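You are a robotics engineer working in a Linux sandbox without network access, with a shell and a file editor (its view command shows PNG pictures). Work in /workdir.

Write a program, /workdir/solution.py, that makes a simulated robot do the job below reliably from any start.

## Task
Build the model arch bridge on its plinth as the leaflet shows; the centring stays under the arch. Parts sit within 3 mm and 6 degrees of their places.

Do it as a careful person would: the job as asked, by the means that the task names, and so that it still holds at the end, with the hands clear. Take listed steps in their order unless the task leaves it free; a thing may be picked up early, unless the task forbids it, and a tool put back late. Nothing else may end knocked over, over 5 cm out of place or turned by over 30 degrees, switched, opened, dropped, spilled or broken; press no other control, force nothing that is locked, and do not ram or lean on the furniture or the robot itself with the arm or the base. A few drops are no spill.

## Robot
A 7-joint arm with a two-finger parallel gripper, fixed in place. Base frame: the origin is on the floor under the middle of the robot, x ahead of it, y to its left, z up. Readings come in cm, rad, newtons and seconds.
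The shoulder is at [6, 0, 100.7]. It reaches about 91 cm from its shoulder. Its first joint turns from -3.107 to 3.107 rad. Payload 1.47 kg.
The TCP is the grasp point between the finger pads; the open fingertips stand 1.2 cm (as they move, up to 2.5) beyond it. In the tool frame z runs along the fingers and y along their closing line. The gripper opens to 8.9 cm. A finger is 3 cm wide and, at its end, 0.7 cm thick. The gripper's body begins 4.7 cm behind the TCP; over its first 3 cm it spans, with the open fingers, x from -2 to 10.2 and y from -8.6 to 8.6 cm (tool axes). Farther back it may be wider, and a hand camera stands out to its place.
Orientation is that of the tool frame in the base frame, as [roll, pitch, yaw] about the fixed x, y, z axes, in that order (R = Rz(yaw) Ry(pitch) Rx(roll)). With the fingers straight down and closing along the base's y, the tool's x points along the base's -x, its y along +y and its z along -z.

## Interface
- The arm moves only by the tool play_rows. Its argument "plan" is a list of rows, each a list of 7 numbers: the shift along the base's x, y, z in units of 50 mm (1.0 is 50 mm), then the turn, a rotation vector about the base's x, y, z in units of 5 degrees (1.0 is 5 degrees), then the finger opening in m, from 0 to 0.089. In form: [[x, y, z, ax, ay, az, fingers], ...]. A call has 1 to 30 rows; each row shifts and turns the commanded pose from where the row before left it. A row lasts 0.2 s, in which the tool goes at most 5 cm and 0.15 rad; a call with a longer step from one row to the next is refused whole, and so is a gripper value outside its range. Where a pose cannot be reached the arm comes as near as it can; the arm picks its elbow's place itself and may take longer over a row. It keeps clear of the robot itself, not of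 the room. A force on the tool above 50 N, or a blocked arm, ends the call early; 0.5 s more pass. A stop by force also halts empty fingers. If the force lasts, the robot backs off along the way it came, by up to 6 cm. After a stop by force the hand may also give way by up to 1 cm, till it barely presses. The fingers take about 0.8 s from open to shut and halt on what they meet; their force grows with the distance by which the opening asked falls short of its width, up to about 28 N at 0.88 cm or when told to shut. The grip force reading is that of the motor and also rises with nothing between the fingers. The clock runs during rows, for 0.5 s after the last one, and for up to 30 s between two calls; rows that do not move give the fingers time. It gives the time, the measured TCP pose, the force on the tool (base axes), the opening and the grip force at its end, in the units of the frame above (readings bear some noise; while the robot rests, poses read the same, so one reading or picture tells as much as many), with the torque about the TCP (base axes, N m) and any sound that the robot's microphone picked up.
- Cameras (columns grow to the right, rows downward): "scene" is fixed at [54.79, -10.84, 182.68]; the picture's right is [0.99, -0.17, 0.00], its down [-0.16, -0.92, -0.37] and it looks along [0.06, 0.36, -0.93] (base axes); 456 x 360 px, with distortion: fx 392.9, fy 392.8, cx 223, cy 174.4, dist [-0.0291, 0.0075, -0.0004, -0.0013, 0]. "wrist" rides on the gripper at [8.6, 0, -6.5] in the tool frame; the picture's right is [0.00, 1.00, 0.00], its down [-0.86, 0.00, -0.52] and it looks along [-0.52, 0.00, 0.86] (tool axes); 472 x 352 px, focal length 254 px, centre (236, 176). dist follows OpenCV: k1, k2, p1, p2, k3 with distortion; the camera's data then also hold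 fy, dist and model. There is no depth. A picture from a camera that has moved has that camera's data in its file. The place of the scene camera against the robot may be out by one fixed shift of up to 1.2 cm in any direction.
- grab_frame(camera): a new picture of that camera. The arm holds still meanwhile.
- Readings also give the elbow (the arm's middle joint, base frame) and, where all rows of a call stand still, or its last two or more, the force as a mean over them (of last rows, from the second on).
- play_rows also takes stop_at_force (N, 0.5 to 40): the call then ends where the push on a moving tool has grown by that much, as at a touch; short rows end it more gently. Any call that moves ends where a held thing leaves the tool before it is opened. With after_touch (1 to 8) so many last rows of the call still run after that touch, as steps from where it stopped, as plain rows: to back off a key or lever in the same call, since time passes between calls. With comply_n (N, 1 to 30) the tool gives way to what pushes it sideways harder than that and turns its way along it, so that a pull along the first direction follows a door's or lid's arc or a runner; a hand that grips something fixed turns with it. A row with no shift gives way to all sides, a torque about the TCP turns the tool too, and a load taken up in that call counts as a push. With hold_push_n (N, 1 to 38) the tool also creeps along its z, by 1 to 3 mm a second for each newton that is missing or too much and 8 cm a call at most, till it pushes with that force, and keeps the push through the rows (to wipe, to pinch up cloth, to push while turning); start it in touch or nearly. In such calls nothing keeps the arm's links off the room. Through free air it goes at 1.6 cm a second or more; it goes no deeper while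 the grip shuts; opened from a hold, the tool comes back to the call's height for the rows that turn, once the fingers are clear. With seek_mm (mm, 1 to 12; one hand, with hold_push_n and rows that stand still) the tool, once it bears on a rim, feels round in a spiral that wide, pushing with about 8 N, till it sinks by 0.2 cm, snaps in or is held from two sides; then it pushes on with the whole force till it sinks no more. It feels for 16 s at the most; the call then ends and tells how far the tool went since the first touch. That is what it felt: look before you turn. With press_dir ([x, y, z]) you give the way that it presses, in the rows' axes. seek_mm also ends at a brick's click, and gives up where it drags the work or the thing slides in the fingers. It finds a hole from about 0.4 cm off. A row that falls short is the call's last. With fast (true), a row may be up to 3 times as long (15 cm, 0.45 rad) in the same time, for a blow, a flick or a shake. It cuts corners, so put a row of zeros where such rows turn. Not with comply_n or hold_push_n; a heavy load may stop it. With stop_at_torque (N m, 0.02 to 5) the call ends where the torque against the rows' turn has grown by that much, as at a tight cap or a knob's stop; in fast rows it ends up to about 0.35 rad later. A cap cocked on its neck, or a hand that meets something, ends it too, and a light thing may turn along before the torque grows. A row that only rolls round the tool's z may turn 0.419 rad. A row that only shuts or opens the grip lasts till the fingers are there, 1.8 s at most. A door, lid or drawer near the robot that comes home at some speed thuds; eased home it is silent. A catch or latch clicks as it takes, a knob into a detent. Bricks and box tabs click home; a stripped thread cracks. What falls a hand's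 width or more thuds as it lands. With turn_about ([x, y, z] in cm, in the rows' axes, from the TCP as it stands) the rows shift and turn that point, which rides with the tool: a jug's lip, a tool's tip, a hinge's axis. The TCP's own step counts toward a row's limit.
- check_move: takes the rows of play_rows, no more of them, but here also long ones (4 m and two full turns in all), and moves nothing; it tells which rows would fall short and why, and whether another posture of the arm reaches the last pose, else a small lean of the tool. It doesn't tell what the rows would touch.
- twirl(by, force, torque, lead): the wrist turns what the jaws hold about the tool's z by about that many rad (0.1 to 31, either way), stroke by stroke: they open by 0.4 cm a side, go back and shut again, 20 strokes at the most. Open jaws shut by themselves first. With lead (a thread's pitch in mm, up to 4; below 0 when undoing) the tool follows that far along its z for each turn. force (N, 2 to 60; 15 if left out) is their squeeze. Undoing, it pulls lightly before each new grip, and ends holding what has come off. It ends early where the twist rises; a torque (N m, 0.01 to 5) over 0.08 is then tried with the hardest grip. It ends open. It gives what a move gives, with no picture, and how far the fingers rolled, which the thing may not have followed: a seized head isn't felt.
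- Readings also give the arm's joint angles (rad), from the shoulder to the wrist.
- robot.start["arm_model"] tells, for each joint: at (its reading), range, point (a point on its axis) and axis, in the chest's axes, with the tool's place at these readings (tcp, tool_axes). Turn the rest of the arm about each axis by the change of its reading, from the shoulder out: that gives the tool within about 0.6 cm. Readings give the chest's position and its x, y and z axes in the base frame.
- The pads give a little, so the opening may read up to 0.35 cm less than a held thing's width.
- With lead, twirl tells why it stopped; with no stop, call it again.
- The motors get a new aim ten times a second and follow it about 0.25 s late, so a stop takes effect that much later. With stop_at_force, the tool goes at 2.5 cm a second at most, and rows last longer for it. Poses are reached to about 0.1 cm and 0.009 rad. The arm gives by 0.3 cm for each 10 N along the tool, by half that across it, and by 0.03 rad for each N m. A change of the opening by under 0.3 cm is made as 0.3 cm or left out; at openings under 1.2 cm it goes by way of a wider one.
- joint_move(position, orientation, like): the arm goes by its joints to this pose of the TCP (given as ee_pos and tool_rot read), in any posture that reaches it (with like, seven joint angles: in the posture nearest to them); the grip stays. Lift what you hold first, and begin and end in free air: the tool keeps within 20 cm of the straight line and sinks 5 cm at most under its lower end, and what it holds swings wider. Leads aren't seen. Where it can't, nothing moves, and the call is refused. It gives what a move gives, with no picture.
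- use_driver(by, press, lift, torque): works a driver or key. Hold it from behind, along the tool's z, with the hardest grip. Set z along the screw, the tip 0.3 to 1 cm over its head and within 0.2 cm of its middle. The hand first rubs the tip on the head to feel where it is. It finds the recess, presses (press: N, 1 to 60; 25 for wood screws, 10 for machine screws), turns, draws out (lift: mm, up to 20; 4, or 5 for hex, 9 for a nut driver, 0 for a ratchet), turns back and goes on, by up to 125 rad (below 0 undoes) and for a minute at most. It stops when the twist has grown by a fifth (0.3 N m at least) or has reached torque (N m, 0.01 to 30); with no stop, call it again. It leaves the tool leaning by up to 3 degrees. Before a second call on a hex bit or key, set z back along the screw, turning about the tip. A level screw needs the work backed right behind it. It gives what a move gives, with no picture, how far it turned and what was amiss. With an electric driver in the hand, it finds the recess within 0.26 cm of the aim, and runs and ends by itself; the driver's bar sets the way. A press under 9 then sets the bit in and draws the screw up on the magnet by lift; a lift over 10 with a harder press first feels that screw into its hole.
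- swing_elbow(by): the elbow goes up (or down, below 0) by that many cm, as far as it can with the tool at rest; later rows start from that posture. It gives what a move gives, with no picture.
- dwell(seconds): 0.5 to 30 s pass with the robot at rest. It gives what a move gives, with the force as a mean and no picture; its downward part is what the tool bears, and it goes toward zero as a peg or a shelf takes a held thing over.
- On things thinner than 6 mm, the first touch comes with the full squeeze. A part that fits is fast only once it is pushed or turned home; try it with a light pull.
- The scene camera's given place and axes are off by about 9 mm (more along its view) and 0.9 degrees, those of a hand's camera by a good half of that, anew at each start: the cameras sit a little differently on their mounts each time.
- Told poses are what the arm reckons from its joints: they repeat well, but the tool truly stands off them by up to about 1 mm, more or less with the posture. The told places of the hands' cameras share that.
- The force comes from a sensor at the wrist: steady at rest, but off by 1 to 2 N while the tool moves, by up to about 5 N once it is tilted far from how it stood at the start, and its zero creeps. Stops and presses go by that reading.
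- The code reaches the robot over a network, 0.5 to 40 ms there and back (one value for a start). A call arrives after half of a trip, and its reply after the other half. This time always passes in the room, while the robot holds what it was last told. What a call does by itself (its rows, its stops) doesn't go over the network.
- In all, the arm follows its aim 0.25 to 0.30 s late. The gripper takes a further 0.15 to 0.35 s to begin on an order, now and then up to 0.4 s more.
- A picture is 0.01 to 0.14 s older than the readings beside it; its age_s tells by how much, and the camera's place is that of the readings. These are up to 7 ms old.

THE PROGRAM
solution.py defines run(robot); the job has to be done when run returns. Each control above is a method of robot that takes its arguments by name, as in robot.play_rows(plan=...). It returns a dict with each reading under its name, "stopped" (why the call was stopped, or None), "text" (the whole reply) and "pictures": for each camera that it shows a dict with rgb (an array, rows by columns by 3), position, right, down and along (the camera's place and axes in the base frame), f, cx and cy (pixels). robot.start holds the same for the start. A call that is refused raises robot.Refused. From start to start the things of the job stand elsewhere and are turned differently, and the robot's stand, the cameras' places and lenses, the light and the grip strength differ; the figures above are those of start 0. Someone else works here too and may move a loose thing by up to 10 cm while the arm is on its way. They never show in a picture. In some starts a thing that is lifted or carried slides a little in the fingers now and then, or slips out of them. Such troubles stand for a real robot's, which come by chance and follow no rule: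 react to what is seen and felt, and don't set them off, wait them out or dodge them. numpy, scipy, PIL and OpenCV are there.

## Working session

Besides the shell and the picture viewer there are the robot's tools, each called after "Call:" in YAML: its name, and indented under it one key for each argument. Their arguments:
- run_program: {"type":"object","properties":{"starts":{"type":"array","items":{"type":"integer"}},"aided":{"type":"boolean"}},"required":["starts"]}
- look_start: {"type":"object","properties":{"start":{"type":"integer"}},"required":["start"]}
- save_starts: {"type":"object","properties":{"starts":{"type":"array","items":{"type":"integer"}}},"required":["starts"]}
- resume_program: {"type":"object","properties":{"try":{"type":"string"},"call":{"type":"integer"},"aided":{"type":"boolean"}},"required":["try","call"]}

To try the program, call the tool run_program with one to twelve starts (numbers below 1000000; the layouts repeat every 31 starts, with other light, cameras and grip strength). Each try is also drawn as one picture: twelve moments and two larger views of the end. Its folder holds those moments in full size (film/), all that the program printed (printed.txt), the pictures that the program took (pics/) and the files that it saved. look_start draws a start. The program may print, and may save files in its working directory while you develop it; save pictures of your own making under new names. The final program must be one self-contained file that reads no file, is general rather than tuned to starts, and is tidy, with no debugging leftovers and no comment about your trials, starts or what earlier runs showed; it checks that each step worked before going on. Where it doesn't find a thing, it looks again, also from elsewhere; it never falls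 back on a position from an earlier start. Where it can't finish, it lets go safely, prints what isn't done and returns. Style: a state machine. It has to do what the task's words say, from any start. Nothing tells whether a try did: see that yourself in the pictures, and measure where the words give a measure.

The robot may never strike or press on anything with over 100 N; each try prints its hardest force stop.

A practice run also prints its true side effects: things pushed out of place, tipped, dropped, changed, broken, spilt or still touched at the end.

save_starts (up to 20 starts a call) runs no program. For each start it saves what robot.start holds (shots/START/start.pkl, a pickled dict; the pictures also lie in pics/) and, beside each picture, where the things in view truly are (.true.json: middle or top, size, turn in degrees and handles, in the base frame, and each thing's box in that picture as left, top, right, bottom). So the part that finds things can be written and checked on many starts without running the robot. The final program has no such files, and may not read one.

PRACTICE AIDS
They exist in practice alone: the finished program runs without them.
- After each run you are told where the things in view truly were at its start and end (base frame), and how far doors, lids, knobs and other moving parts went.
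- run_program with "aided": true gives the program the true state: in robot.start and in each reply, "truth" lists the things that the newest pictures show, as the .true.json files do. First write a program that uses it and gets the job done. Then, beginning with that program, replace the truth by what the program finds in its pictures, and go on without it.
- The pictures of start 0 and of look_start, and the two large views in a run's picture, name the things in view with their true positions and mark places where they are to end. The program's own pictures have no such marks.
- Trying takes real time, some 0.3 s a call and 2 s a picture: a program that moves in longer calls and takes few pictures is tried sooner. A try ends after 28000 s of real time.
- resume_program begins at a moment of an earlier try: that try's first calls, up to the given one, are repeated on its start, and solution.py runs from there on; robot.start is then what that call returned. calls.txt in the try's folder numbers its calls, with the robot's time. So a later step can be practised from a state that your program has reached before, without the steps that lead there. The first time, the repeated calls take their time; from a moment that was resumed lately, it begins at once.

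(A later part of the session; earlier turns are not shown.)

```bash
cd /workdir; ls; wc -l src/*; cat build.sh
```

```text
build.sh
data
dev.py
ed.py
ends021.txt
exp1.py
exp10.py
exp10b.py
exp2.py
exp3.py
exp4.py
exp5.py
exp6.py
exp7.py
exp7b.py
exp7c.py
exp8.py
exp8b.py
exp9.py
exp9b.py
f1.txt
f2.txt
fing.py
geo.py
judge.py
lay
lib.py
mk_exp6.py
mk_resume.py
mklay.py
mont.py
pics
pics.py
rec.py
runs
shots
show.py
show2.py
solution.py
solution_v6.py
src
src_v1
src_v10
src_v2
src_v3
src_v4
src_v5
src_v6
src_v7
src_v8
src_v9
start0
summ.sh
surv.py
t_acc.py
t_askew.py
t_board.py
t_built.py
t_cast.py
t_col.py
t_drop.py
t_e.py
t_fake.py
t_far.py
t_far2.py
t_find.py
t_flip.py
t_held.py
t_held2.py
t_held3.py
t_jm.py
t_kin.py
t_leaf.py
t_lean.py
t_lost.py
t_lost2.py
t_plan.py
t_r.py
t_ref.py
t_ref2.py
t_route.py
t_route2.py
t_rw.py
t_slid.py
t_slides.py
t_slips.py
t_state.py
t_steps.py
t_trav.py
t_unused.py
t_x.py
v
    88 src/a_head.py
    98 src/b_kin.py
   132 src/c_shape.py
   130 src/d_kit.py
   236 src/e_see.py
    60 src/f_find.py
   153 src/f_parts.py
    49 src/g_room.py
   264 src/h_arm.py
   121 src/i_grips.py
   237 src/j_bench.py
   233 src/k_plan.py
   344 src/m_job.py
  2145 total
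#!/bin/bash
# build.sh [dev.py]: concatenates the sources to solution.py; without an argument the log() lines are stripped
cd /workdir
if [ -n "$1" ]; then cat src/*.py "$1" > solution.py; else cat src/*.py | grep -vE '^\s*(if [^:]*: )?log\(' > solution.py; fi
python -c "import ast;ast.parse(open('solution.py').read())" && wc -l solution.py
```

```bash
cd /workdir; cat src/a_head.py src/c_shape.py src/d_kit.py
```

```text
"""Builds the model arch bridge on its plinth.

Lengths are in cm and angles in rad; a pose is a 4 x 4 matrix.  The "site" frame lies on the board under
the middle of the plinth as first found, with x along the bridge, y towards the leaflet and z up.
"""
import functools
import itertools

import cv2
import numpy as np
from scipy.linalg import block_diag
from scipy.optimize import linear_sum_assignment
from scipy.sparse.csgraph import dijkstra
from scipy.spatial import ConvexHull
from scipy.spatial.transform import Rotation

DEG = np.pi / 180
X, Y, Z = np.eye(3)


# ---------------------------------------------------------------- poses

def turn(vector):
    """Rotation matrix of a rotation vector (or of a stack of them)."""
    return Rotation.from_rotvec(vector).as_matrix()


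def turn_vector(matrix):
    return Rotation.from_matrix(matrix).as_rotvec()


def pose(place=(0, 0, 0), rotation=np.eye(3)):
    out = np.eye(4)
    out[:3, :3], out[:3, 3] = rotation, place
    return out


def inverse(p):
    return pose(-p[:3, :3].T @ p[:3, 3], p[:3, :3].T)


def apply(p, points):
    return np.asarray(points) @ p[:3, :3].T + p[:3, 3]


def shifted(p, shift):
    """The pose (or each of a stack) shifted in the base frame."""
    out = np.array(p)
    out[..., :3, 3] += shift
    return out


def nudged(p, step):
    """The pose shifted by step[:3] and turned about its own origin by step[3:]."""
    return pose(p[:3, 3] + step[:3], turn(step[3:]) @ p[:3, :3])


def difference(a, b):
    """The step that nudges pose a to pose b."""
    return np.r_[b[:3, 3] - a[:3, 3], turn_vector(b[:3, :3] @ a[:3, :3].T)]


def norm(v):
    return np.sqrt(np.sum(np.square(v), axis=-1))


def unit(v):
    return v / np.maximum(norm(v), 1e-12)[..., None]


def wrapped(angle):
    return (angle + np.pi) % (2 * np.pi) - np.pi


def within(value, bounds):
    return (value > bounds[0]) & (value < bounds[1])


def poses(places, rotations):
    """A stack of poses."""
    out = np.tile(np.eye(4), (len(rotations), 1, 1))
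    out[:, :3, :3], out[:, :3, 3] = rotations, places
    return out


def hand_turn(yaw, tilt=0.0):
    """Tool axes with the camera on the side `yaw`; a positive tilt swings the fingers towards that side."""
    return turn(Z * yaw) @ turn(-Y * tilt) @ np.diag([1.0, -1.0, -1.0])


# ---------------------------------------------------------------- shapes

class Solid:
    """A convex body: its corners, and its faces as outward normals with offsets."""

    def __init__(self, corners):
        self.corners = np.array(corners, float)
        hull = ConvexHull(self.corners)
        faces = np.unique(hull.equations.round(6), axis=0)
        self.normals, self.offsets, self.volume = faces[:, :3], faces[:, 3], hull.volume
        self.middle = self.corners.mean(0)
        self.radius = norm(self.corners - self.middle).max()

    def distance(self, points):
        """How far the points lie outside (never overrated); below zero inside."""
        return np.max(points @ self.normals.T + self.offsets, axis=-1)

    def hides(self, eye, points, margin=0.0):
        """Whether the body, grown by the margin, lies between the eye and each point."""
        outside = self.normals @ eye + self.offsets - margin
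        rate = (points - eye) @ self.normals.T
        rate = np.where(np.abs(rate) < 1e-9, 1e-9, rate)
        cut = -outside / rate
        return np.max(np.where(rate < 0, cut, 0), axis=-1) < np.min(np.where(rate > 0, cut, 1), axis=-1)


def box(xs, ys, zs):
    return Solid([(x, y, z) for x in xs for y in ys for z in zs])


def slab(outline, half):
    """The convex outline in the x-z plane, drawn out to y = +-half."""
    return Solid([(x, y, z) for x, z in outline for y in (-half, half)])


def slab_edges(outline, half):
    """Edges (start, end, face normal, face normal, face width, face width) of an anticlockwise outline drawn out."""
    points = np.array([(x, 0.0, z) for x, z in outline])
    sides = np.roll(points, -1, 0) - points
    normals, lengths = unit(np.cross(Y, sides)), norm(sides)
    edges = []
    for i, point in enumerate(points):
        for side in (-Y, Y):
            edges.append((point + half * side, point + sides[i] + half * side, normals[i], side, 2 * half, 3.0))
        edges.append((point - half * Y, point + half * Y, normals[i - 1], normals[i], lengths[i - 1], lengths[i]))
    return edges


def box_edges(xs, ys, zs):
    middle = Y * np.mean(ys)
    outline = [(xs[0], zs[0]), (xs[1], zs[0]), (xs[1], zs[1]), (xs[0], zs[1])]
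    edges = slab_edges(outline, (ys[1] - ys[0]) / 2)
    sizes = np.array([xs[1] - xs[0], ys[1] - ys[0], zs[1] - zs[0]])
    return [(a + middle, b + middle, m, n, np.abs(n) @ sizes, np.abs(m) @ sizes) for a, b, m, n, _, _ in edges]


def drawn_edges(points, normal=Z, width=9.0):
    """The closed border of a patch that lies flat on a face."""
    points = np.array(points, float)
    return [(a, b, normal, normal, width, width) for a, b in zip(points, np.roll(points, -1, 0))]


def ring(x, z, radius, count=10):
    return [(x + radius * np.cos(a), radius * np.sin(a), z) for a in np.arange(count) * 2 * np.pi / count]


class Shape:
    """The room that a thing takes (convex solids) and its looks: its edges and the range of log(red / green)."""

    def __init__(self, name, solids, edges, redness=(-9, 9)):
        self.name, self.solids, self.redness = name, solids, redness
        self.starts, self.ends, self.normal_a, self.normal_b, self.width_a, self.width_b = (
            np.array(column, float) for column in zip(*edges))
        self.corners = np.vstack([s.corners for s in solids])
        self.middle = (self.corners.min(0) + self.corners.max(0)) / 2
        self.radius = norm(self.corners - self.middle).max()
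        self.weights = np.minimum(5 / norm(self.ends - self.starts), 1)
        self.core = np.vstack([0.45 * s.middle + 0.55 * s.corners for s in solids if s.radius > 1.5])
        self.volume = sum(s.volume for s in solids)
        self.balance = sum(s.volume * s.middle for s in solids) / self.volume
        self._samples = {}

    def distance(self, points):
        return np.min([solid.distance(points) for solid in self.solids], axis=0)

    def resting_turns(self, tipping=0.0):
        """A rotation for each face on which the shape lies firm, even on a top that slopes by `tipping`."""
        hull, turns = Solid(self.corners), []
        around = np.arange(8) * 45 * DEG
        downs = np.c_[np.tan(tipping) * np.cos(around), np.tan(tipping) * np.sin(around), -np.ones(8)]
        for normal, offset in zip(hull.normals, hull.offsets):
            rotation = Rotation.align_vectors([-Z], [normal])[0].as_matrix()
            if hull.distance(self.balance - (normal @ self.balance + offset) * downs @ rotation).max() < 1e-4:
                turns.append(rotation)
        return np.array(turns)

    def samples(self, spacing):
        """Points along the edges, their directions, and the edge that each lies on."""
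        spacing = 0.1 * 1.3 ** round(np.log(spacing / 0.1) / np.log(1.3))
        if spacing not in self._samples:
            counts = np.maximum(np.round(norm(self.ends - self.starts) / spacing).astype(int) - 1, 1)
            edge = np.repeat(np.arange(len(counts)), counts)
            part = np.concatenate([np.arange(1, n + 1) / (n + 1) for n in counts])[:, None]
            along = (self.ends - self.starts)[edge]
            self._samples[spacing] = self.starts[edge] + part * along, unit(along), edge
        return self._samples[spacing]


class Thing:
    """A shape at a pose in the base frame."""

    def __init__(self, shape, at):
        self.shape, self.at = shape, at

    @property
    def middle(self):
        return apply(self.at, self.shape.middle)

    def hides(self, eye, points, margin=0.0):
        back = inverse(self.at)
        eye, points = apply(back, eye), apply(back, points)
        hidden = np.zeros(points.shape[:-1], bool)
        ray = unit(points - eye)
        near = norm(np.cross(self.shape.middle - eye, ray)) < self.shape.radius + 2 * max(margin, 0)
        if near.any():
            hidden[near] = np.any([solid.hides(eye, points[near], margin) for solid in self.shape.solids], axis=0)
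        return hidden

    def distance(self, points):
        return self.shape.distance(apply(inverse(self.at), points))


# ---------------------------------------------------------------- the kit

HALF = 2.2                    # half the width of every part
WEDGE = 24 * DEG              # the angle that one stone spans
INNER, OUTER, KEY_OUTER = 7.5, 10.3, 10.8
FLOOR = 1.2                   # the floor of the plinth's pocket, over the board
RAIL = 1.7                    # the top of the rails round that pocket
ARCH_CENTRE = -1.0            # over the pocket's floor
PIER_TOP, PEG_TOP, PEG_X = 9.8, 10.6, 11.5
PIER_X = 10.0                 # from the middle of the bridge to a pier's origin
DESK = -1.5                   # the desk's top, over the board
BOARD_X, BOARD_Y = (-34.0, 34.0), (-17.5, 11.5)
WATER_X, WATER_Y = 6.04, (2.41, 4.71)
PALE, WOODEN, RED = (-0.08, 0.34), (0.1, 0.52), (0.38, 1.3)      # bounds of the log of red to green
PLINTH_REDNESS = -0.035       # the mean of that for the plinth's water and wood


def on_arch(radius, angle):
    return radius * np.sin(angle), ARCH_CENTRE + radius * np.cos(angle)


def stone_shape(name, outer, redness):
    """The origin is the middle of the narrow face, on which the stone stands."""
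    low, high = INNER * np.sin(WEDGE / 2), outer * np.sin(WEDGE / 2)
    height = (outer - INNER) * np.cos(WEDGE / 2)
    outline = [(-low, 0), (low, 0), (high, height), (-high, height)]
    return Shape(name, [slab(outline, HALF)], slab_edges(outline, HALF), redness)


def pier_shape():
    """The origin is the middle of the foot; the seat for the arch faces -x."""
    nose, seat = (np.subtract(on_arch(r, 2.5 * WEDGE), (PIER_X, 0)) for r in (INNER, OUTER))
    inside, outside = seat[0] + 0.5, -nose[0]
    outline = [(nose[0], 0), (outside, 0), (outside, PIER_TOP), (inside, PIER_TOP), (inside, seat[1]), seat, nose]
    peg = PEG_X - PIER_X
    solids = [box((inside, outside), (-HALF, HALF), (0, PIER_TOP)),
              slab([outline[0], (inside + 1, 0), (inside + 1, seat[1]), seat, nose], HALF),
              box((peg - 0.3, peg + 0.3), (-0.3, 0.3), (PIER_TOP - 1, PEG_TOP))]
    return Shape("pier", solids, distinct(slab_edges(outline, HALF)), PALE)


def centring_shape():
    right = [(6.45, 0), (6.45, 2.78), on_arch(INNER, 1.5 * WEDGE), on_arch(INNER, 0.5 * WEDGE)]
    outline = right + [(-x, z) for x, z in right[::-1]]
    return Shape("centring", [slab(outline, HALF)], distinct(slab_edges(outline, HALF)), WOODEN)


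def roadway_shape():
    ends, deck = (-13.5, 13.5), 0.7
    boxes = [(ends, (-HALF, HALF), (0, deck)), (ends, (-HALF, -1.7), (deck, 1.9)), (ends, (1.7, HALF), (deck, 1.9))]
    edges = [edge for sizes in boxes for edge in box_edges(*sizes)]
    for x in (-PEG_X, PEG_X):
        edges += drawn_edges(ring(x, deck, 0.35, 8))
    return Shape("roadway", [box(*sizes) for sizes in boxes], edges, PALE)


def plinth_shape():
    def frame(x, ys, z):
        return [(-x, ys[0], z), (x, ys[0], z), (x, ys[1], z), (-x, ys[1], z)]

    edges = [e for e in box_edges((-15.46, 15.46), (-4.97, 4.97), (0, FLOOR)) if e[0][2] + e[1][2] == 0]
    edges += drawn_edges(frame(15.28, (-4.74, 4.74), RAIL))
    solids = [box((-15.4, 15.4), (-4.9, 4.9), (0, FLOOR))]
    for side in (-1, 1):
        edges += drawn_edges(frame(WATER_X, np.multiply(WATER_Y, side), RAIL))
        solids += [box((-15.2, 15.2), (2.28 * side, 4.7 * side), (0, RAIL)),
                   box((13.58 * side, 15.2 * side), (-4.7, 4.7), (0, RAIL))]
    return Shape("plinth", solids, edges)


def distinct(edges):
    """Without the shallow creases, which hardly show."""
    return [edge for edge in edges if np.dot(edge[2], edge[3]) < 0.8]


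def plain(name, *solids):
    """A shape that is kept clear of, but not looked for."""
    return Shape(name, list(solids), drawn_edges(solids[0].corners[:2]))


STONE, KEYSTONE = stone_shape("arch stone", OUTER, PALE), stone_shape("keystone", KEY_OUTER, RED)
PIER, CENTRING, ROADWAY, PLINTH = pier_shape(), centring_shape(), roadway_shape(), plinth_shape()
KIT = {ROADWAY: 1, PIER: 2, CENTRING: 1, KEYSTONE: 1, STONE: 4}
BOARD = plain("board", box(BOARD_X, BOARD_Y, (-9, 0)))
DESK_TOP = plain("desk", box((-150, 150), (-22, 90), (-9, DESK)))
DESK_THINGS = plain("things on the desk", box((-150, -49), (-22, 90), (DESK, 2)), box((51, 150), (-22, 90), (DESK, 3)),
                    box((-150, 150), (30, 90), (DESK, 8)), box((-150, 150), (38, 90), (DESK, 22)))
LEAFLETS = [plain("leaflet", Solid([(x, y, z) for x in (-half, half)         # as it is, and less what may be brushed
                                    for y, z in ((12.0, DESK), (32, DESK), (20.6, 25.2), (22, 25.2))]))
            for half in (21, 20.2, 19.4)]
LEAFLET = LEAFLETS[0]
BRINK = plain("room where a falling part would miss the desk", box((-150, 150), (-150, -14.5), (-90, 90)))
UNSEEN = plain("room where parts may stand", box((-48, 48), (-22, 26), (DESK, 11)))
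UNSURE = plain("room where anything may stand", box((-70, 70), (-25, 90), (DESK, 17)),
               box((-28, 28), (6, 90), (DESK, 32)))


class Slot:
    """A part's place in the plinth's frame, the leaflet's step that fills it, and the height to line up at."""

    def __init__(self, name, shape, step, at, hover):
        self.name, self.shape, self.step, self.hover = name, shape, step, hover
        self.ways = [at] if shape is PIER else [at, at @ pose(rotation=about_z(np.pi))]

    def nearest(self, plinth, at):
        """Of the ways round that the part fits, the pose nearest to `at`."""
        return min((plinth.at @ way for way in self.ways), key=lambda way: norm(difference(at, way)[3:]))

    def miss(self, plinth, thing):
        """How far the thing's middle lies from the place (cm), and how far it is turned (rad)."""
        way = self.nearest(plinth, thing.at)
        return norm(apply(way, self.shape.middle) - thing.middle), norm(difference(thing.at, way)[3:])


def in_arch(wedges):
    x, z = on_arch(INNER * np.cos(WEDGE / 2), wedges * WEDGE)
    return pose((x, 0, FLOOR + z), about_y(wedges * WEDGE))


SLOTS = [Slot("left pier", PIER, 1, pose((-PIER_X, 0, FLOOR), about_z(np.pi)), 2.0),
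         Slot("right pier", PIER, 1, pose((PIER_X, 0, FLOOR)), 2.0),
         Slot("centring", CENTRING, 2, pose((0, 0, FLOOR)), 5.5),
         Slot("left lower stone", STONE, 3, in_arch(-2), 5.0),
         Slot("right lower stone", STONE, 3, in_arch(2), 5.0),
         Slot("left upper stone", STONE, 4, in_arch(-1), 3.5),
         Slot("right upper stone", STONE, 4, in_arch(1), 3.5),
         Slot("keystone", KEYSTONE, 5, in_arch(0), 4.0),
         Slot("roadway", ROADWAY, 6, pose((0, 0, FLOOR + PIER_TOP)), 2.5)]
```

```bash
cd /workdir; cat src/g_room.py src/h_arm.py src/i_grips.py
```

```text
# ---------------------------------------------------------------- keeping clear

OPEN = 8.9
BODY = [Solid([(x * a, y * b, z) for a, b, z in ((2.3, 5.0, -4.6), (3.7, 4.9, -15)) for x in (-1, 1) for y in (-1, 1)]),
        Solid([(x, y, z) for x, z in ((9.5, -6.3), (7.2, -7.5), (8.4, -9.8), (10.8, -8.6)) for y in (-1.3, 1.3)]),
        Solid([(x, y, z) for x, z in ((7.6, -8.3), (3.2, -11.0), (3.6, -12.3), (8.3, -9.4)) for y in (-0.6, 0.6)]),
        box((-5.7, -3.0), (-2, 2), (-11.7, -8.0)),
        box((-3.7, 3.7), (-5.0, 5.0), (-18, -15))]


def hand_solids(opening, held=None):
    """The hand's solids in the tool frame, each with the gap to keep; `held` is a Thing posed in that frame."""
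    fingers = finger_solids(opening)
    solids = [(s, 0.0 if i % 4 < 3 else 0.2) for i, s in enumerate(fingers)] + [(s, 0.3) for s in BODY]
    if held is not None:
        solids += [(Solid(apply(held.at, s.corners)), 0.0) for s in held.shape.solids]
    return solids


def clearance(tools, solids, obstacles, enough=3.0):
    """For each tool pose, the least room between the tool's solids and the obstacles, up to `enough`."""
    tools = np.reshape(tools, (-1, 4, 4))
    room = np.full(len(tools), enough, float)
    middles, radii = np.array([s.middle for s, _ in solids]), np.array([s.radius + gap for s, gap in solids])
    for thing in obstacles:
        local = inverse(thing.at) @ tools
        axes, places = local[:, :3, :3], local[:, :3, 3]
        centres = middles @ axes.transpose(0, 2, 1) + places[:, None]
        for fixed in thing.shape.solids:
            near = fixed.distance(centres) - radii < room[:, None]
            for k in np.flatnonzero(near.any(0)):
                (solid, gap), rows = solids[k], np.flatnonzero(near[:, k] & (room > -0.5))
                ours = solid.corners @ axes[rows].transpose(0, 2, 1) + places[rows, None]
                theirs = (fixed.corners - places[rows, None]) @ axes[rows]
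                apart = np.maximum(((ours @ fixed.normals.T).min(1) + fixed.offsets).max(1),
                                   ((theirs @ solid.normals.T).min(1) + solid.offsets).max(1))
                room[rows] = np.minimum(room[rows], apart - gap)
    return room


def arm_clearance(kinematics, postures, obstacles):
    """For each posture, the least room between the obstacles and the links from the elbow to the flange."""
    tools, elbows, wrists = kinematics.forward(postures)
    axis = [tools[:, :3, 3] - back * tools[:, :3, 2] for back in (20, 25)]
    centres = np.stack([elbows + part * (wrists - elbows) for part in (0, 0.3, 0.55, 0.8, 1)] + axis, 1)
    radii = np.array([7.5, 7.5, 7.5, 7.5, 7.0, 4.6, 5.0])
    return np.min([(thing.distance(centres) - radii).min(1) for thing in obstacles], axis=0, initial=99.0)


# ---------------------------------------------------------------- moving the arm

SQUEEZE = 1.3                 # the fingers are told to shut this much further than a part is wide
BERTH = 1.5                   # the gap that is kept to things on the way, where there is room
STRIDE = 0.3                  # the most that a joint turns in one move


class Trouble(Exception):
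    """A step has not worked."""


class NoWay(Trouble):
    """The arm can't get somewhere."""


class Arm:
    """The robot's controls, with the commanded pose kept in `aim`."""

    def __init__(self, robot):
        self.robot, self.kinematics, self.mount = robot, Kinematics(robot.start), Mount()
        self.reading, self.opening = robot.start, OPEN
        self.aim = self.measured
        self.held = self.last_picture = None

    @property
    def measured(self):
        return pose(self.reading["ee_pos"], Rotation.from_euler("xyz", self.reading["tool_rot"]).as_matrix())

    @property
    def joints(self):
        return np.array(self.reading["joint angles"], float)

    @property
    def width(self):
        return self.reading["grip_width"]

    @property
    def gripping(self):
        return self.width > self.opening + SQUEEZE / 3

    @property
    def force(self):
        return np.array(self.reading["ft_force"], float)

    @property
    def moment(self):
        return np.array(self.reading["moment"], float)

    def note(self, reply, aim):
        """Takes in a reply; true if the move has come to its aim."""
        self.reading = reply
        miss = difference(self.measured, aim)
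        arrived = not reply["stopped"] and norm(miss[:3]) < 0.35 and norm(miss[3:]) < 0.03
        self.aim = aim if arrived else self.measured
        if not arrived: log("  not arrived", reply["stopped"], miss)
        return arrived

    def slide(self, goal, speed=8.0, touch=None):
        """Goes straight to the pose at that many cm a second, or till the push has grown by `touch` N."""
        step = difference(self.aim, goal)
        count = int(min(max(norm(step[:3]) / (0.2 * speed), norm(step[3:]) / 0.1), 29)) + 1
        row = [float(v) for v in np.r_[step[:3] / 5, step[3:] / (5 * DEG)] / count] + [self.opening / 100]
        guard = {} if touch is None else {"stop_at_force": touch}
        return self.note(self.robot.play_rows(plan=[row] * count, **guard), goal)

    def set_fingers(self, *openings):
        """Goes through the openings, the last of which is kept."""
        self.opening = float(min(openings[-1], OPEN))
        plan = [[0.0] * 6 + [float(min(opening, OPEN)) / 100] for opening in openings]
        self.note(self.robot.play_rows(plan=plan + plan[-1:]), self.aim)

    def rest(self):
        self.note(self.robot.dwell(seconds=0.5), self.aim)

    def check_hold(self):
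        if not self.gripping:
            raise Trouble(f"the {self.held.shape.name} has slipped out")

    def picture(self):
        self.rest()
        self.last_picture = self.robot.grab_frame(camera="wrist")["pictures"]["wrist"]
        view = View(self.last_picture, self.width, self.mount)
        log("picture", view)
        return view

    def room(self, postures, thing):
        """For each posture, the room between the thing and the arm with what it holds."""
        tools, solids = self.kinematics.forward(postures)[0], hand_solids(self.width, self.held)
        if thing.shape is BRINK:
            return thing.distance(tools[:, :3] @ np.r_[self.held.middle, 1])
        return np.minimum(clearance(tools, solids, [thing]), arm_clearance(self.kinematics, postures, [thing]))

    def path_is_free(self, first, last, obstacles, wanted):
        """Whether the path by the joints keeps that far from all things, or near its ends as far as they do."""
        part = np.linspace(0, 1, int(np.abs(last - first).max() / 0.025) + 4)
        postures = first + part[:, None] * (last - first)
        tools = self.kinematics.forward(postures)[0]
        places = tools[:, :3, 3]
        line = unit(places[-1] - places[0])
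        nearest = places[0] + np.clip((places - places[0]) @ line, 0, norm(places[-1] - places[0]))[:, None] * line
        if norm(places - nearest).max() > 16 or places[:, 2].min() < places[[0, -1], 2].min() - 3.5:
            return False
        gone = np.r_[0, np.cumsum(norm(np.diff(places, axis=0)) + 10 * norm(np.diff(tools[:, :3, 0], axis=0)))]
        growth = 0.15 * np.maximum(np.array([gone, gone[-1] - gone]) - 3, 0) - 0.1
        rooms = (self.room(postures, thing) for thing in obstacles)
        return all(np.all(room >= np.minimum(np.min(room[[0, -1], None] + growth, axis=0), wanted)) for room in rooms)

    def stops(self, last, obstacles, wanted):
        """The present posture, the last one, and free ones in between: higher up, and nearer to the robot."""
        postures, ends = [self.joints, last], self.kinematics.forward([self.joints, last])[0][:, :3, 3]
        for part in np.linspace(0, 1, 7):
            near, place = self.joints + part * (last - self.joints), ends[0] + part * (ends[1] - ends[0])
            places = [place + rise * Z + inwards * (self.kinematics.shoulder - place) * (X + Y)
                      for rise in (0, 3, 6, 10, 14, 19, 25, 32) for inwards in (0, 0.1, 0.2, 0.32)]
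            tools = poses(places, [self.kinematics.forward(near)[0][0, :3, :3]] * len(places))
            angles, strains = self.kinematics.best(tools, near, 2.0)
            postures += list(angles[strains < np.inf])
        postures = np.array(postures)
        for thing in obstacles:
            room, apart = self.room(postures, thing), norm(postures[:, None] - postures[:2])
            postures = postures[room >= np.minimum(np.min(room[:2] + apart, axis=1) - 0.1, wanted)]
        return postures

    def route(self, last, obstacles, wanted):
        """The postures that lead on a free way to the last one, or None; each leg is only checked once it is needed."""
        if self.path_is_free(self.joints, last, obstacles, wanted):
            return [last]
        stops = self.stops(last, obstacles, wanted)
        places = self.kinematics.forward(stops)[0][:, :3, 3]
        lengths = (norm(stops[:, None] - stops) + norm(places[:, None] - places) / 20) ** 2 + 0.3

        @functools.lru_cache(maxsize=None)
        def free(a, b):
            return self.path_is_free(stops[a], stops[b], obstacles, wanted)

        for _ in range(80):
            before, way = dijkstra(lengths, indices=0, return_predecessors=True)[1], [1]
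            while way[0] > 0:
                way.insert(0, before[way[0]])
            if way[0] < 0:
                break
            blocked = [leg for leg in zip(way, way[1:]) if not free(*leg)]
            if not blocked:
                short = [0]
                while short[-1] != 1:
                    short.append(next(stop for stop in way[::-1] if free(short[-1], stop)))
                return list(stops[short[1:]])
            lengths[tuple(np.transpose(blocked))] = np.inf
        return None

    def withdraw(self, obstacles, height):
        """Rises straight by the freest way till the hand and what it holds are above that height."""
        solids = hand_solids(self.width, self.held)
        rise = height - min(apply(self.aim, solid.corners)[:, 2].min() for solid, _ in solids)
        if rise < 0.3:
            return
        inwards, back = unit((self.kinematics.shoulder - self.aim[:3, 3]) * [1, 1, 0]), -self.aim[:3, 2]
        ways = np.array([Z + a * back + b * inwards for b in (0, 0.3, 0.8) for a in (0, 1, 4)])
        shifts = rise * ways / ways[:, 2:]
        ends = poses(self.aim[:3, 3] + shifts, np.tile(self.aim[:3, :3], (len(shifts), 1, 1)))
        room = np.array([np.sum(clearance([shifted(self.aim, part * shift) for part in np.linspace(0.1, 1, 10)],
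                                          solids, obstacles, 0.5)) for shift in shifts])
        cost = self.kinematics.best(ends)[1] / 20 + norm(shifts) / (20 * rise) - room
        if cost.min() == np.inf or not self.slide(ends[np.argmin(cost)], speed=2.5, touch=8):
            raise Trouble("the hand can't be drawn clear")

    def travel(self, goal, obstacles, like=None, shunned=()):
        """Goes by the joints to the pose, ending in a posture like the one given.

        The way leads round the obstacles and, if it can, round the shunned things, of which the first matters most.
        """
        near, pull = (self.joints, 0.08) if like is None else (like, 3.0)
        postures, strain = self.kinematics.best(goal, near, pull)
        if strain[0] == np.inf:
            raise NoWay("a pose is out of reach")
        wishes = [(shunned, BERTH), (shunned, 0.7)] + [(shunned[:1], 0.7)] * (len(shunned) > 1) + [((), 0.5)]
        for things, wanted in wishes:
            route = self.route(postures[0], [*obstacles, *things], wanted)
            log("  route", len(route or []), len(things), wanted)
            if route:
                for angles in route:
                    self.swing(angles)
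                return
        raise NoWay("no free way for the arm")

    def carry(self, goal, obstacles, like):
        """Takes the held part up, across and down to the pose.

        It goes over the desk, and so high that, should it slip, it falls clear of the fingers and isn't dragged along.
        """
        solids, corners = hand_solids(self.width, self.held), apply(self.held.at, self.held.shape.corners)
        tips = [(x, 0, fingertip(self.width)) for x in (-1.5, 1.5)]
        depth = max(apply(tool, corners)[:, 2].max() - apply(tool, tips)[:, 2].min() for tool in (self.aim, goal))
        floors = [Thing(thing.shape, shifted(thing.at, (min(depth, 5.0) - BERTH) * Z))
                  for thing in obstacles if thing.shape in (DESK_TOP, BOARD, PLINTH)]
        brink = [Thing(BRINK, thing.at) for thing in obstacles if thing.shape is BOARD]

        def over(tool):
            tools = np.array([shifted(tool, rise * Z) for rise in np.arange(0, 6.1, 0.5)])
            room = clearance(tools, solids, obstacles)
            free = (room > min(room[0], BERTH) - 0.1) & (self.kinematics.best(tools)[1] < np.inf)
            return tools[np.argmin(np.r_[free[1:], False] & (clearance(tools, solids, floors) < BERTH))]

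        first, last = over(self.aim), over(goal)
        log("  carry", depth, first[2, 3] - self.aim[2, 3], last[2, 3] - goal[2, 3])
        if first[2, 3] > self.aim[2, 3]:
            self.slide(first, speed=4)
            self.check_hold()
        self.travel(last, obstacles, like, brink + floors)
        if last[2, 3] > goal[2, 3] and not self.slide(goal, speed=2.5, touch=6):
            raise Trouble(f"the {self.held.shape.name} can't be let down")

    def swing(self, angles):
        """Goes along the straight path by the joints in short strides, as over long ones the arm may stray from it."""
        for stop in np.linspace(self.joints, angles, int(np.abs(angles - self.joints).max() / STRIDE) + 2)[1:]:
            self.stride(stop)

    def stride(self, angles, halvings=2):
        """One move by the joints; where it is refused, the same path is gone in halves."""
        stop = self.kinematics.forward(angles)[0][0]
        log("  JM0", self.joints, angles)
        try:
            reply = self.robot.joint_move(
                position=[float(v) for v in stop[:3, 3]], like=[float(v) for v in angles],
                orientation=[float(v) for v in Rotation.from_matrix(stop[:3, :3]).as_euler("xyz")])
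        except self.robot.Refused as refusal:
            log("  refused", halvings, self.joints, angles)
            if not halvings:
                raise NoWay(f"the arm refused a move ({refusal})")
            self.stride((self.joints + angles) / 2, halvings - 1)
            return self.stride(angles, halvings - 1)
        if not self.note(reply, stop) and reply["stopped"]:
            raise Trouble(f"the arm was stopped ({reply['stopped']})")
        log("  JM1", self.joints - angles)
        if np.abs(self.joints - angles).max() > 3 * STRIDE:
            raise NoWay("the arm has taken another posture")

    def look(self, target, distance, yaw, tilt, obstacles):
        """A picture of the target from the free viewpoint that comes nearest to the wish."""
        wishes = np.array([(a, b, c, d) for a in np.arange(-180, 180, 20) * DEG for b in np.arange(-45, 46, 15) * DEG
                           for c in (-0.35, 0, 0.35) for d in (1, 1.2, 1.5) if -35 * DEG < tilt + b < 65 * DEG])
        axes = about_z(yaw + wishes[:, 0]) @ about_y(-tilt - wishes[:, 1]) @ hand_turn(0)
        rays = np.einsum("nij,nj->ni", axes @ CAMERA[:3, :3], unit(np.outer(wishes[:, 2], X) - 0.1 * Y + Z))
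        eyes = target - distance * wishes[:, 3:] * rays
        tools = poses(eyes - axes @ CAMERA[:3, 3], axes)
        postures, strain = self.kinematics.best(tools, self.joints)
        wish = hand_turn(yaw, tilt) @ CAMERA[:3, :3] @ unit(Z - 0.1 * Y)
        cost = (3 * norm(rays - wish) + 0.4 * np.abs(wishes[:, 0]) + np.abs(wishes[:, 2]) + 2 * wishes[:, 3]
                + 0.5 * strain + 0.05 * np.abs(postures - self.joints).max(1))
        cost[clearance(tools, hand_solids(self.width, self.held), obstacles) < 2.5] = np.inf
        cost[arm_clearance(self.kinematics, postures, obstacles) < 2.5] = np.inf
        for thing in obstacles:
            if thing.distance(target) > 1:
                cost += 2 * thing.hides(target, eyes)
        for k in np.argsort(cost)[:6]:
            if cost[k] < np.inf:
                try:
                    self.travel(tools[k], obstacles)
                    return self.picture()
                except NoWay:
                    continue
        raise NoWay("no viewpoint can be reached")


# ---------------------------------------------------------------- choosing grips

SPARES = (1.8, 1.0)           # how much wider than a part the fingers open
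STAND_OFF = 5.0               # the way in and out along the fingers
MAKESHIFT = 7.0               # a grip that costs this much only serves to move a part about, not to build it in
PAD = np.array([(x, 0, -z) for x in np.arange(-1.25, 1.3, 0.5) for z in np.arange(0.25, 3.3, 0.5)])


class Grips:
    """Ways to hold a part: tool poses in its frame, with the width gripped, the middle of the contact and a cost."""

    def __init__(self, tools, widths, contacts, kinds, costs):
        self.tools, self.widths, self.contacts, self.kinds, self.costs = tools, widths, contacts, kinds, costs

    def columns(self):
        return self.tools, self.widths, self.contacts, self.kinds, self.costs

    def __getitem__(self, rows):
        return Grips(*(column[rows] for column in self.columns()))


def grips_across(shape, closing, width, through, penalty, least_area=3.2, least_depth=1.2):
    """The grips that close along an axis, on faces `width` apart and evenly about the point `through`."""
    side = unit(np.cross(closing, Z if abs(closing[2]) < 0.9 else Y))
    angles = np.arange(36) * 10 * DEG
    axes = turn(np.outer(angles, closing)) @ np.array([side, closing, np.cross(side, closing)]).T
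    step, reach = (0.35, 2.8) if shape.radius < 4 else (0.6, 6.6)
    offsets = np.array([(x, 0, z) for x in np.arange(-reach, reach + 0.1, step) for z in np.arange(-reach, 3.1, step)])
    kinds = np.repeat(np.arange(len(axes)), len(offsets))
    tips = (through + offsets @ axes.transpose(0, 2, 1)).reshape(-1, 3)
    pads = tips[:, None] + PAD @ axes[kinds].transpose(0, 2, 1)
    bearing = np.min([np.clip(0.5 - shape.distance(pads + way * (width / 2 - 0.2) * closing) / 0.4, 0, 1)
                      for way in (-1, 1)], axis=0)
    areas, centres = 0.25 * bearing.sum(1), bearing @ PAD / (bearing.sum(1)[:, None] + 1e-9)
    rows = np.flatnonzero((areas > least_area) & (np.abs(centres[:, 0]) < 0.7) & (centres[:, 2] < -least_depth / 2))
    axes, tips, kinds = axes[kinds[rows]], tips[rows], kinds[rows]
    tools = poses(tips - fingertip(width) * axes[:, :, 2], axes)
    contacts = tips + np.einsum("nij,nj->ni", axes, centres[rows])
    costs = penalty + 2.5 * np.maximum(1 - areas[rows] / 7, 0) + 0.3 * np.abs(centres[rows, 0])
    both = Grips(np.concatenate([tools, tools @ pose(rotation=about_z(np.pi))]), np.full(2 * len(rows), width),
                 np.tile(contacts, (2, 1)), np.r_[kinds, kinds + 36], np.tile(costs, 2))
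    room = np.min([clearance(both.tools @ pose(-back * Z), hand_solids(width + SPARES[1]), [Thing(shape, np.eye(4))])
                   for back in (-0.3, 2, 4)], axis=0)
    return both[room > 0.15]


@functools.lru_cache(maxsize=None)
def grips_for(shape):
    """All grips on a shape; those across its front and back come cheapest."""
    pairs = [(Y, 2 * HALF, shape.middle, 0.0)]
    size = np.ptp(shape.corners, axis=0)
    if shape is PIER:
        column = shape.solids[0]
        pairs += [(X, np.ptp(column.corners[:, 0]), column.middle + 2 * Z, 0.2), (X, size[0], 1.4 * Z, 1.0),
                  (X, size[0], 1.4 * Z, MAKESHIFT, 1.0)]
    else:
        pairs.append((Z, size[2], shape.middle, 0.5, 1.0 if shape is ROADWAY else 3.2))
    if shape in (STONE, KEYSTONE):
        pairs.append((X, size[0], shape.middle, 2.0, 1.5))
    elif shape is ROADWAY:
        pairs.append((Y, 2 * HALF, shape.middle + 0.3 * Z, MAKESHIFT, 2.0, 0.7))
        pairs += [(Y, 2 * HALF, shape.middle + end * X, MAKESHIFT) for end in (-14, 14)]
    sets = [grips_across(shape, *pair) for pair in pairs]
    for k, grips in enumerate(sets):
        grips.kinds += 100 * k
    grips = Grips(*map(np.concatenate, zip(*(grips.columns() for grips in sets))))
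    if shape is ROADWAY:
        grips.costs += 3.0 * ~shows_a_hole(grips.tools)
    elif shape in (STONE, KEYSTONE):
        grips.costs += 0.6 * ~shows_two_faces(shape.solids[0], grips.tools)
    return grips


def shows_two_faces(solid, tools):
    """Whether the hand camera sees two faces of the solid in these grips, and so can tell how it is turned."""
    eyes = (tools @ CAMERA)[:, :3, 3]
    return np.sum(eyes @ solid.normals.T + solid.offsets > 0.12 * norm(eyes - solid.middle)[:, None], axis=1) > 1


def shows_a_hole(tools):
    """Whether the hand camera looks steeply down on one of the roadway's holes in these grips."""
    cameras = tools @ CAMERA
    rays = unit(np.array([[-PEG_X, 0, 0.7], [PEG_X, 0, 0.7]]) - cameras[:, None, :3, 3])
    return np.any((np.sum(rays * cameras[:, None, :3, 2], 2) > np.cos(27 * DEG)) & (rays[..., 2] < -0.8), axis=1)


def access(kinematics, shape, at, grips, obstacles, least=0.15):
    """The cost (inf if it can't be done) of taking or leaving a part at a pose by each grip, and the opening for it.

    The shut hand goes straight up and down, the open one along its fingers.  `at` may be one pose for each grip.
    """
    tools = at @ grips.tools
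    levers = np.einsum("...ij,...j->...i", at[..., :2, :3], grips.contacts - shape.balance)
    tilts = np.arccos(np.clip(-tools[:, 2, 2], -1, 1))
    allowed = tilts < np.where(grips.costs < MAKESHIFT, 82, 98) * DEG
    costs = np.where(allowed, tilts ** 2 + shape.volume * norm(levers) / 700, np.inf) + grips.costs / 2
    openings = grips.widths.copy()

    def room_along(rows, opening, steps):
        room = np.ones(len(rows))
        for step in steps:
            left = room > least
            room[left] = np.minimum(room[left], clearance(step(tools[rows[left]]), hand_solids(opening), obstacles, 1))
        return np.where(room > least, 4 * np.maximum(0.65 - room, 0) ** 2 + 0.3 * (1 - room), np.inf)

    rising = [functools.partial(shifted, shift=rise * Z) for rise in (0, 1, 3)]
    backing = [lambda t, back=back: t @ pose(-back * Z) for back in (0, 1.5, 3, STAND_OFF)]
    for width in np.unique(grips.widths):
        rows = np.flatnonzero((grips.widths == width) & (costs < np.inf))
        costs[rows] += room_along(rows, width, rising)
        rows = rows[costs[rows] < np.inf]
        options = [room_along(rows, width + spare, backing) + 0.8 * k for k, spare in enumerate(SPARES)]
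        costs[rows] += np.min(options, axis=0)
        openings[rows] += np.take(SPARES, np.argmin(options, axis=0))
    for step in (rising[0], rising[-1], backing[-1]):
        rows = np.flatnonzero(costs < np.inf)
        postures, strains = kinematics.best(step(tools[rows]))
        costs[rows] += np.where(arm_clearance(kinematics, postures, obstacles) > 0.8, strains / 5, np.inf)
    return costs, openings
```

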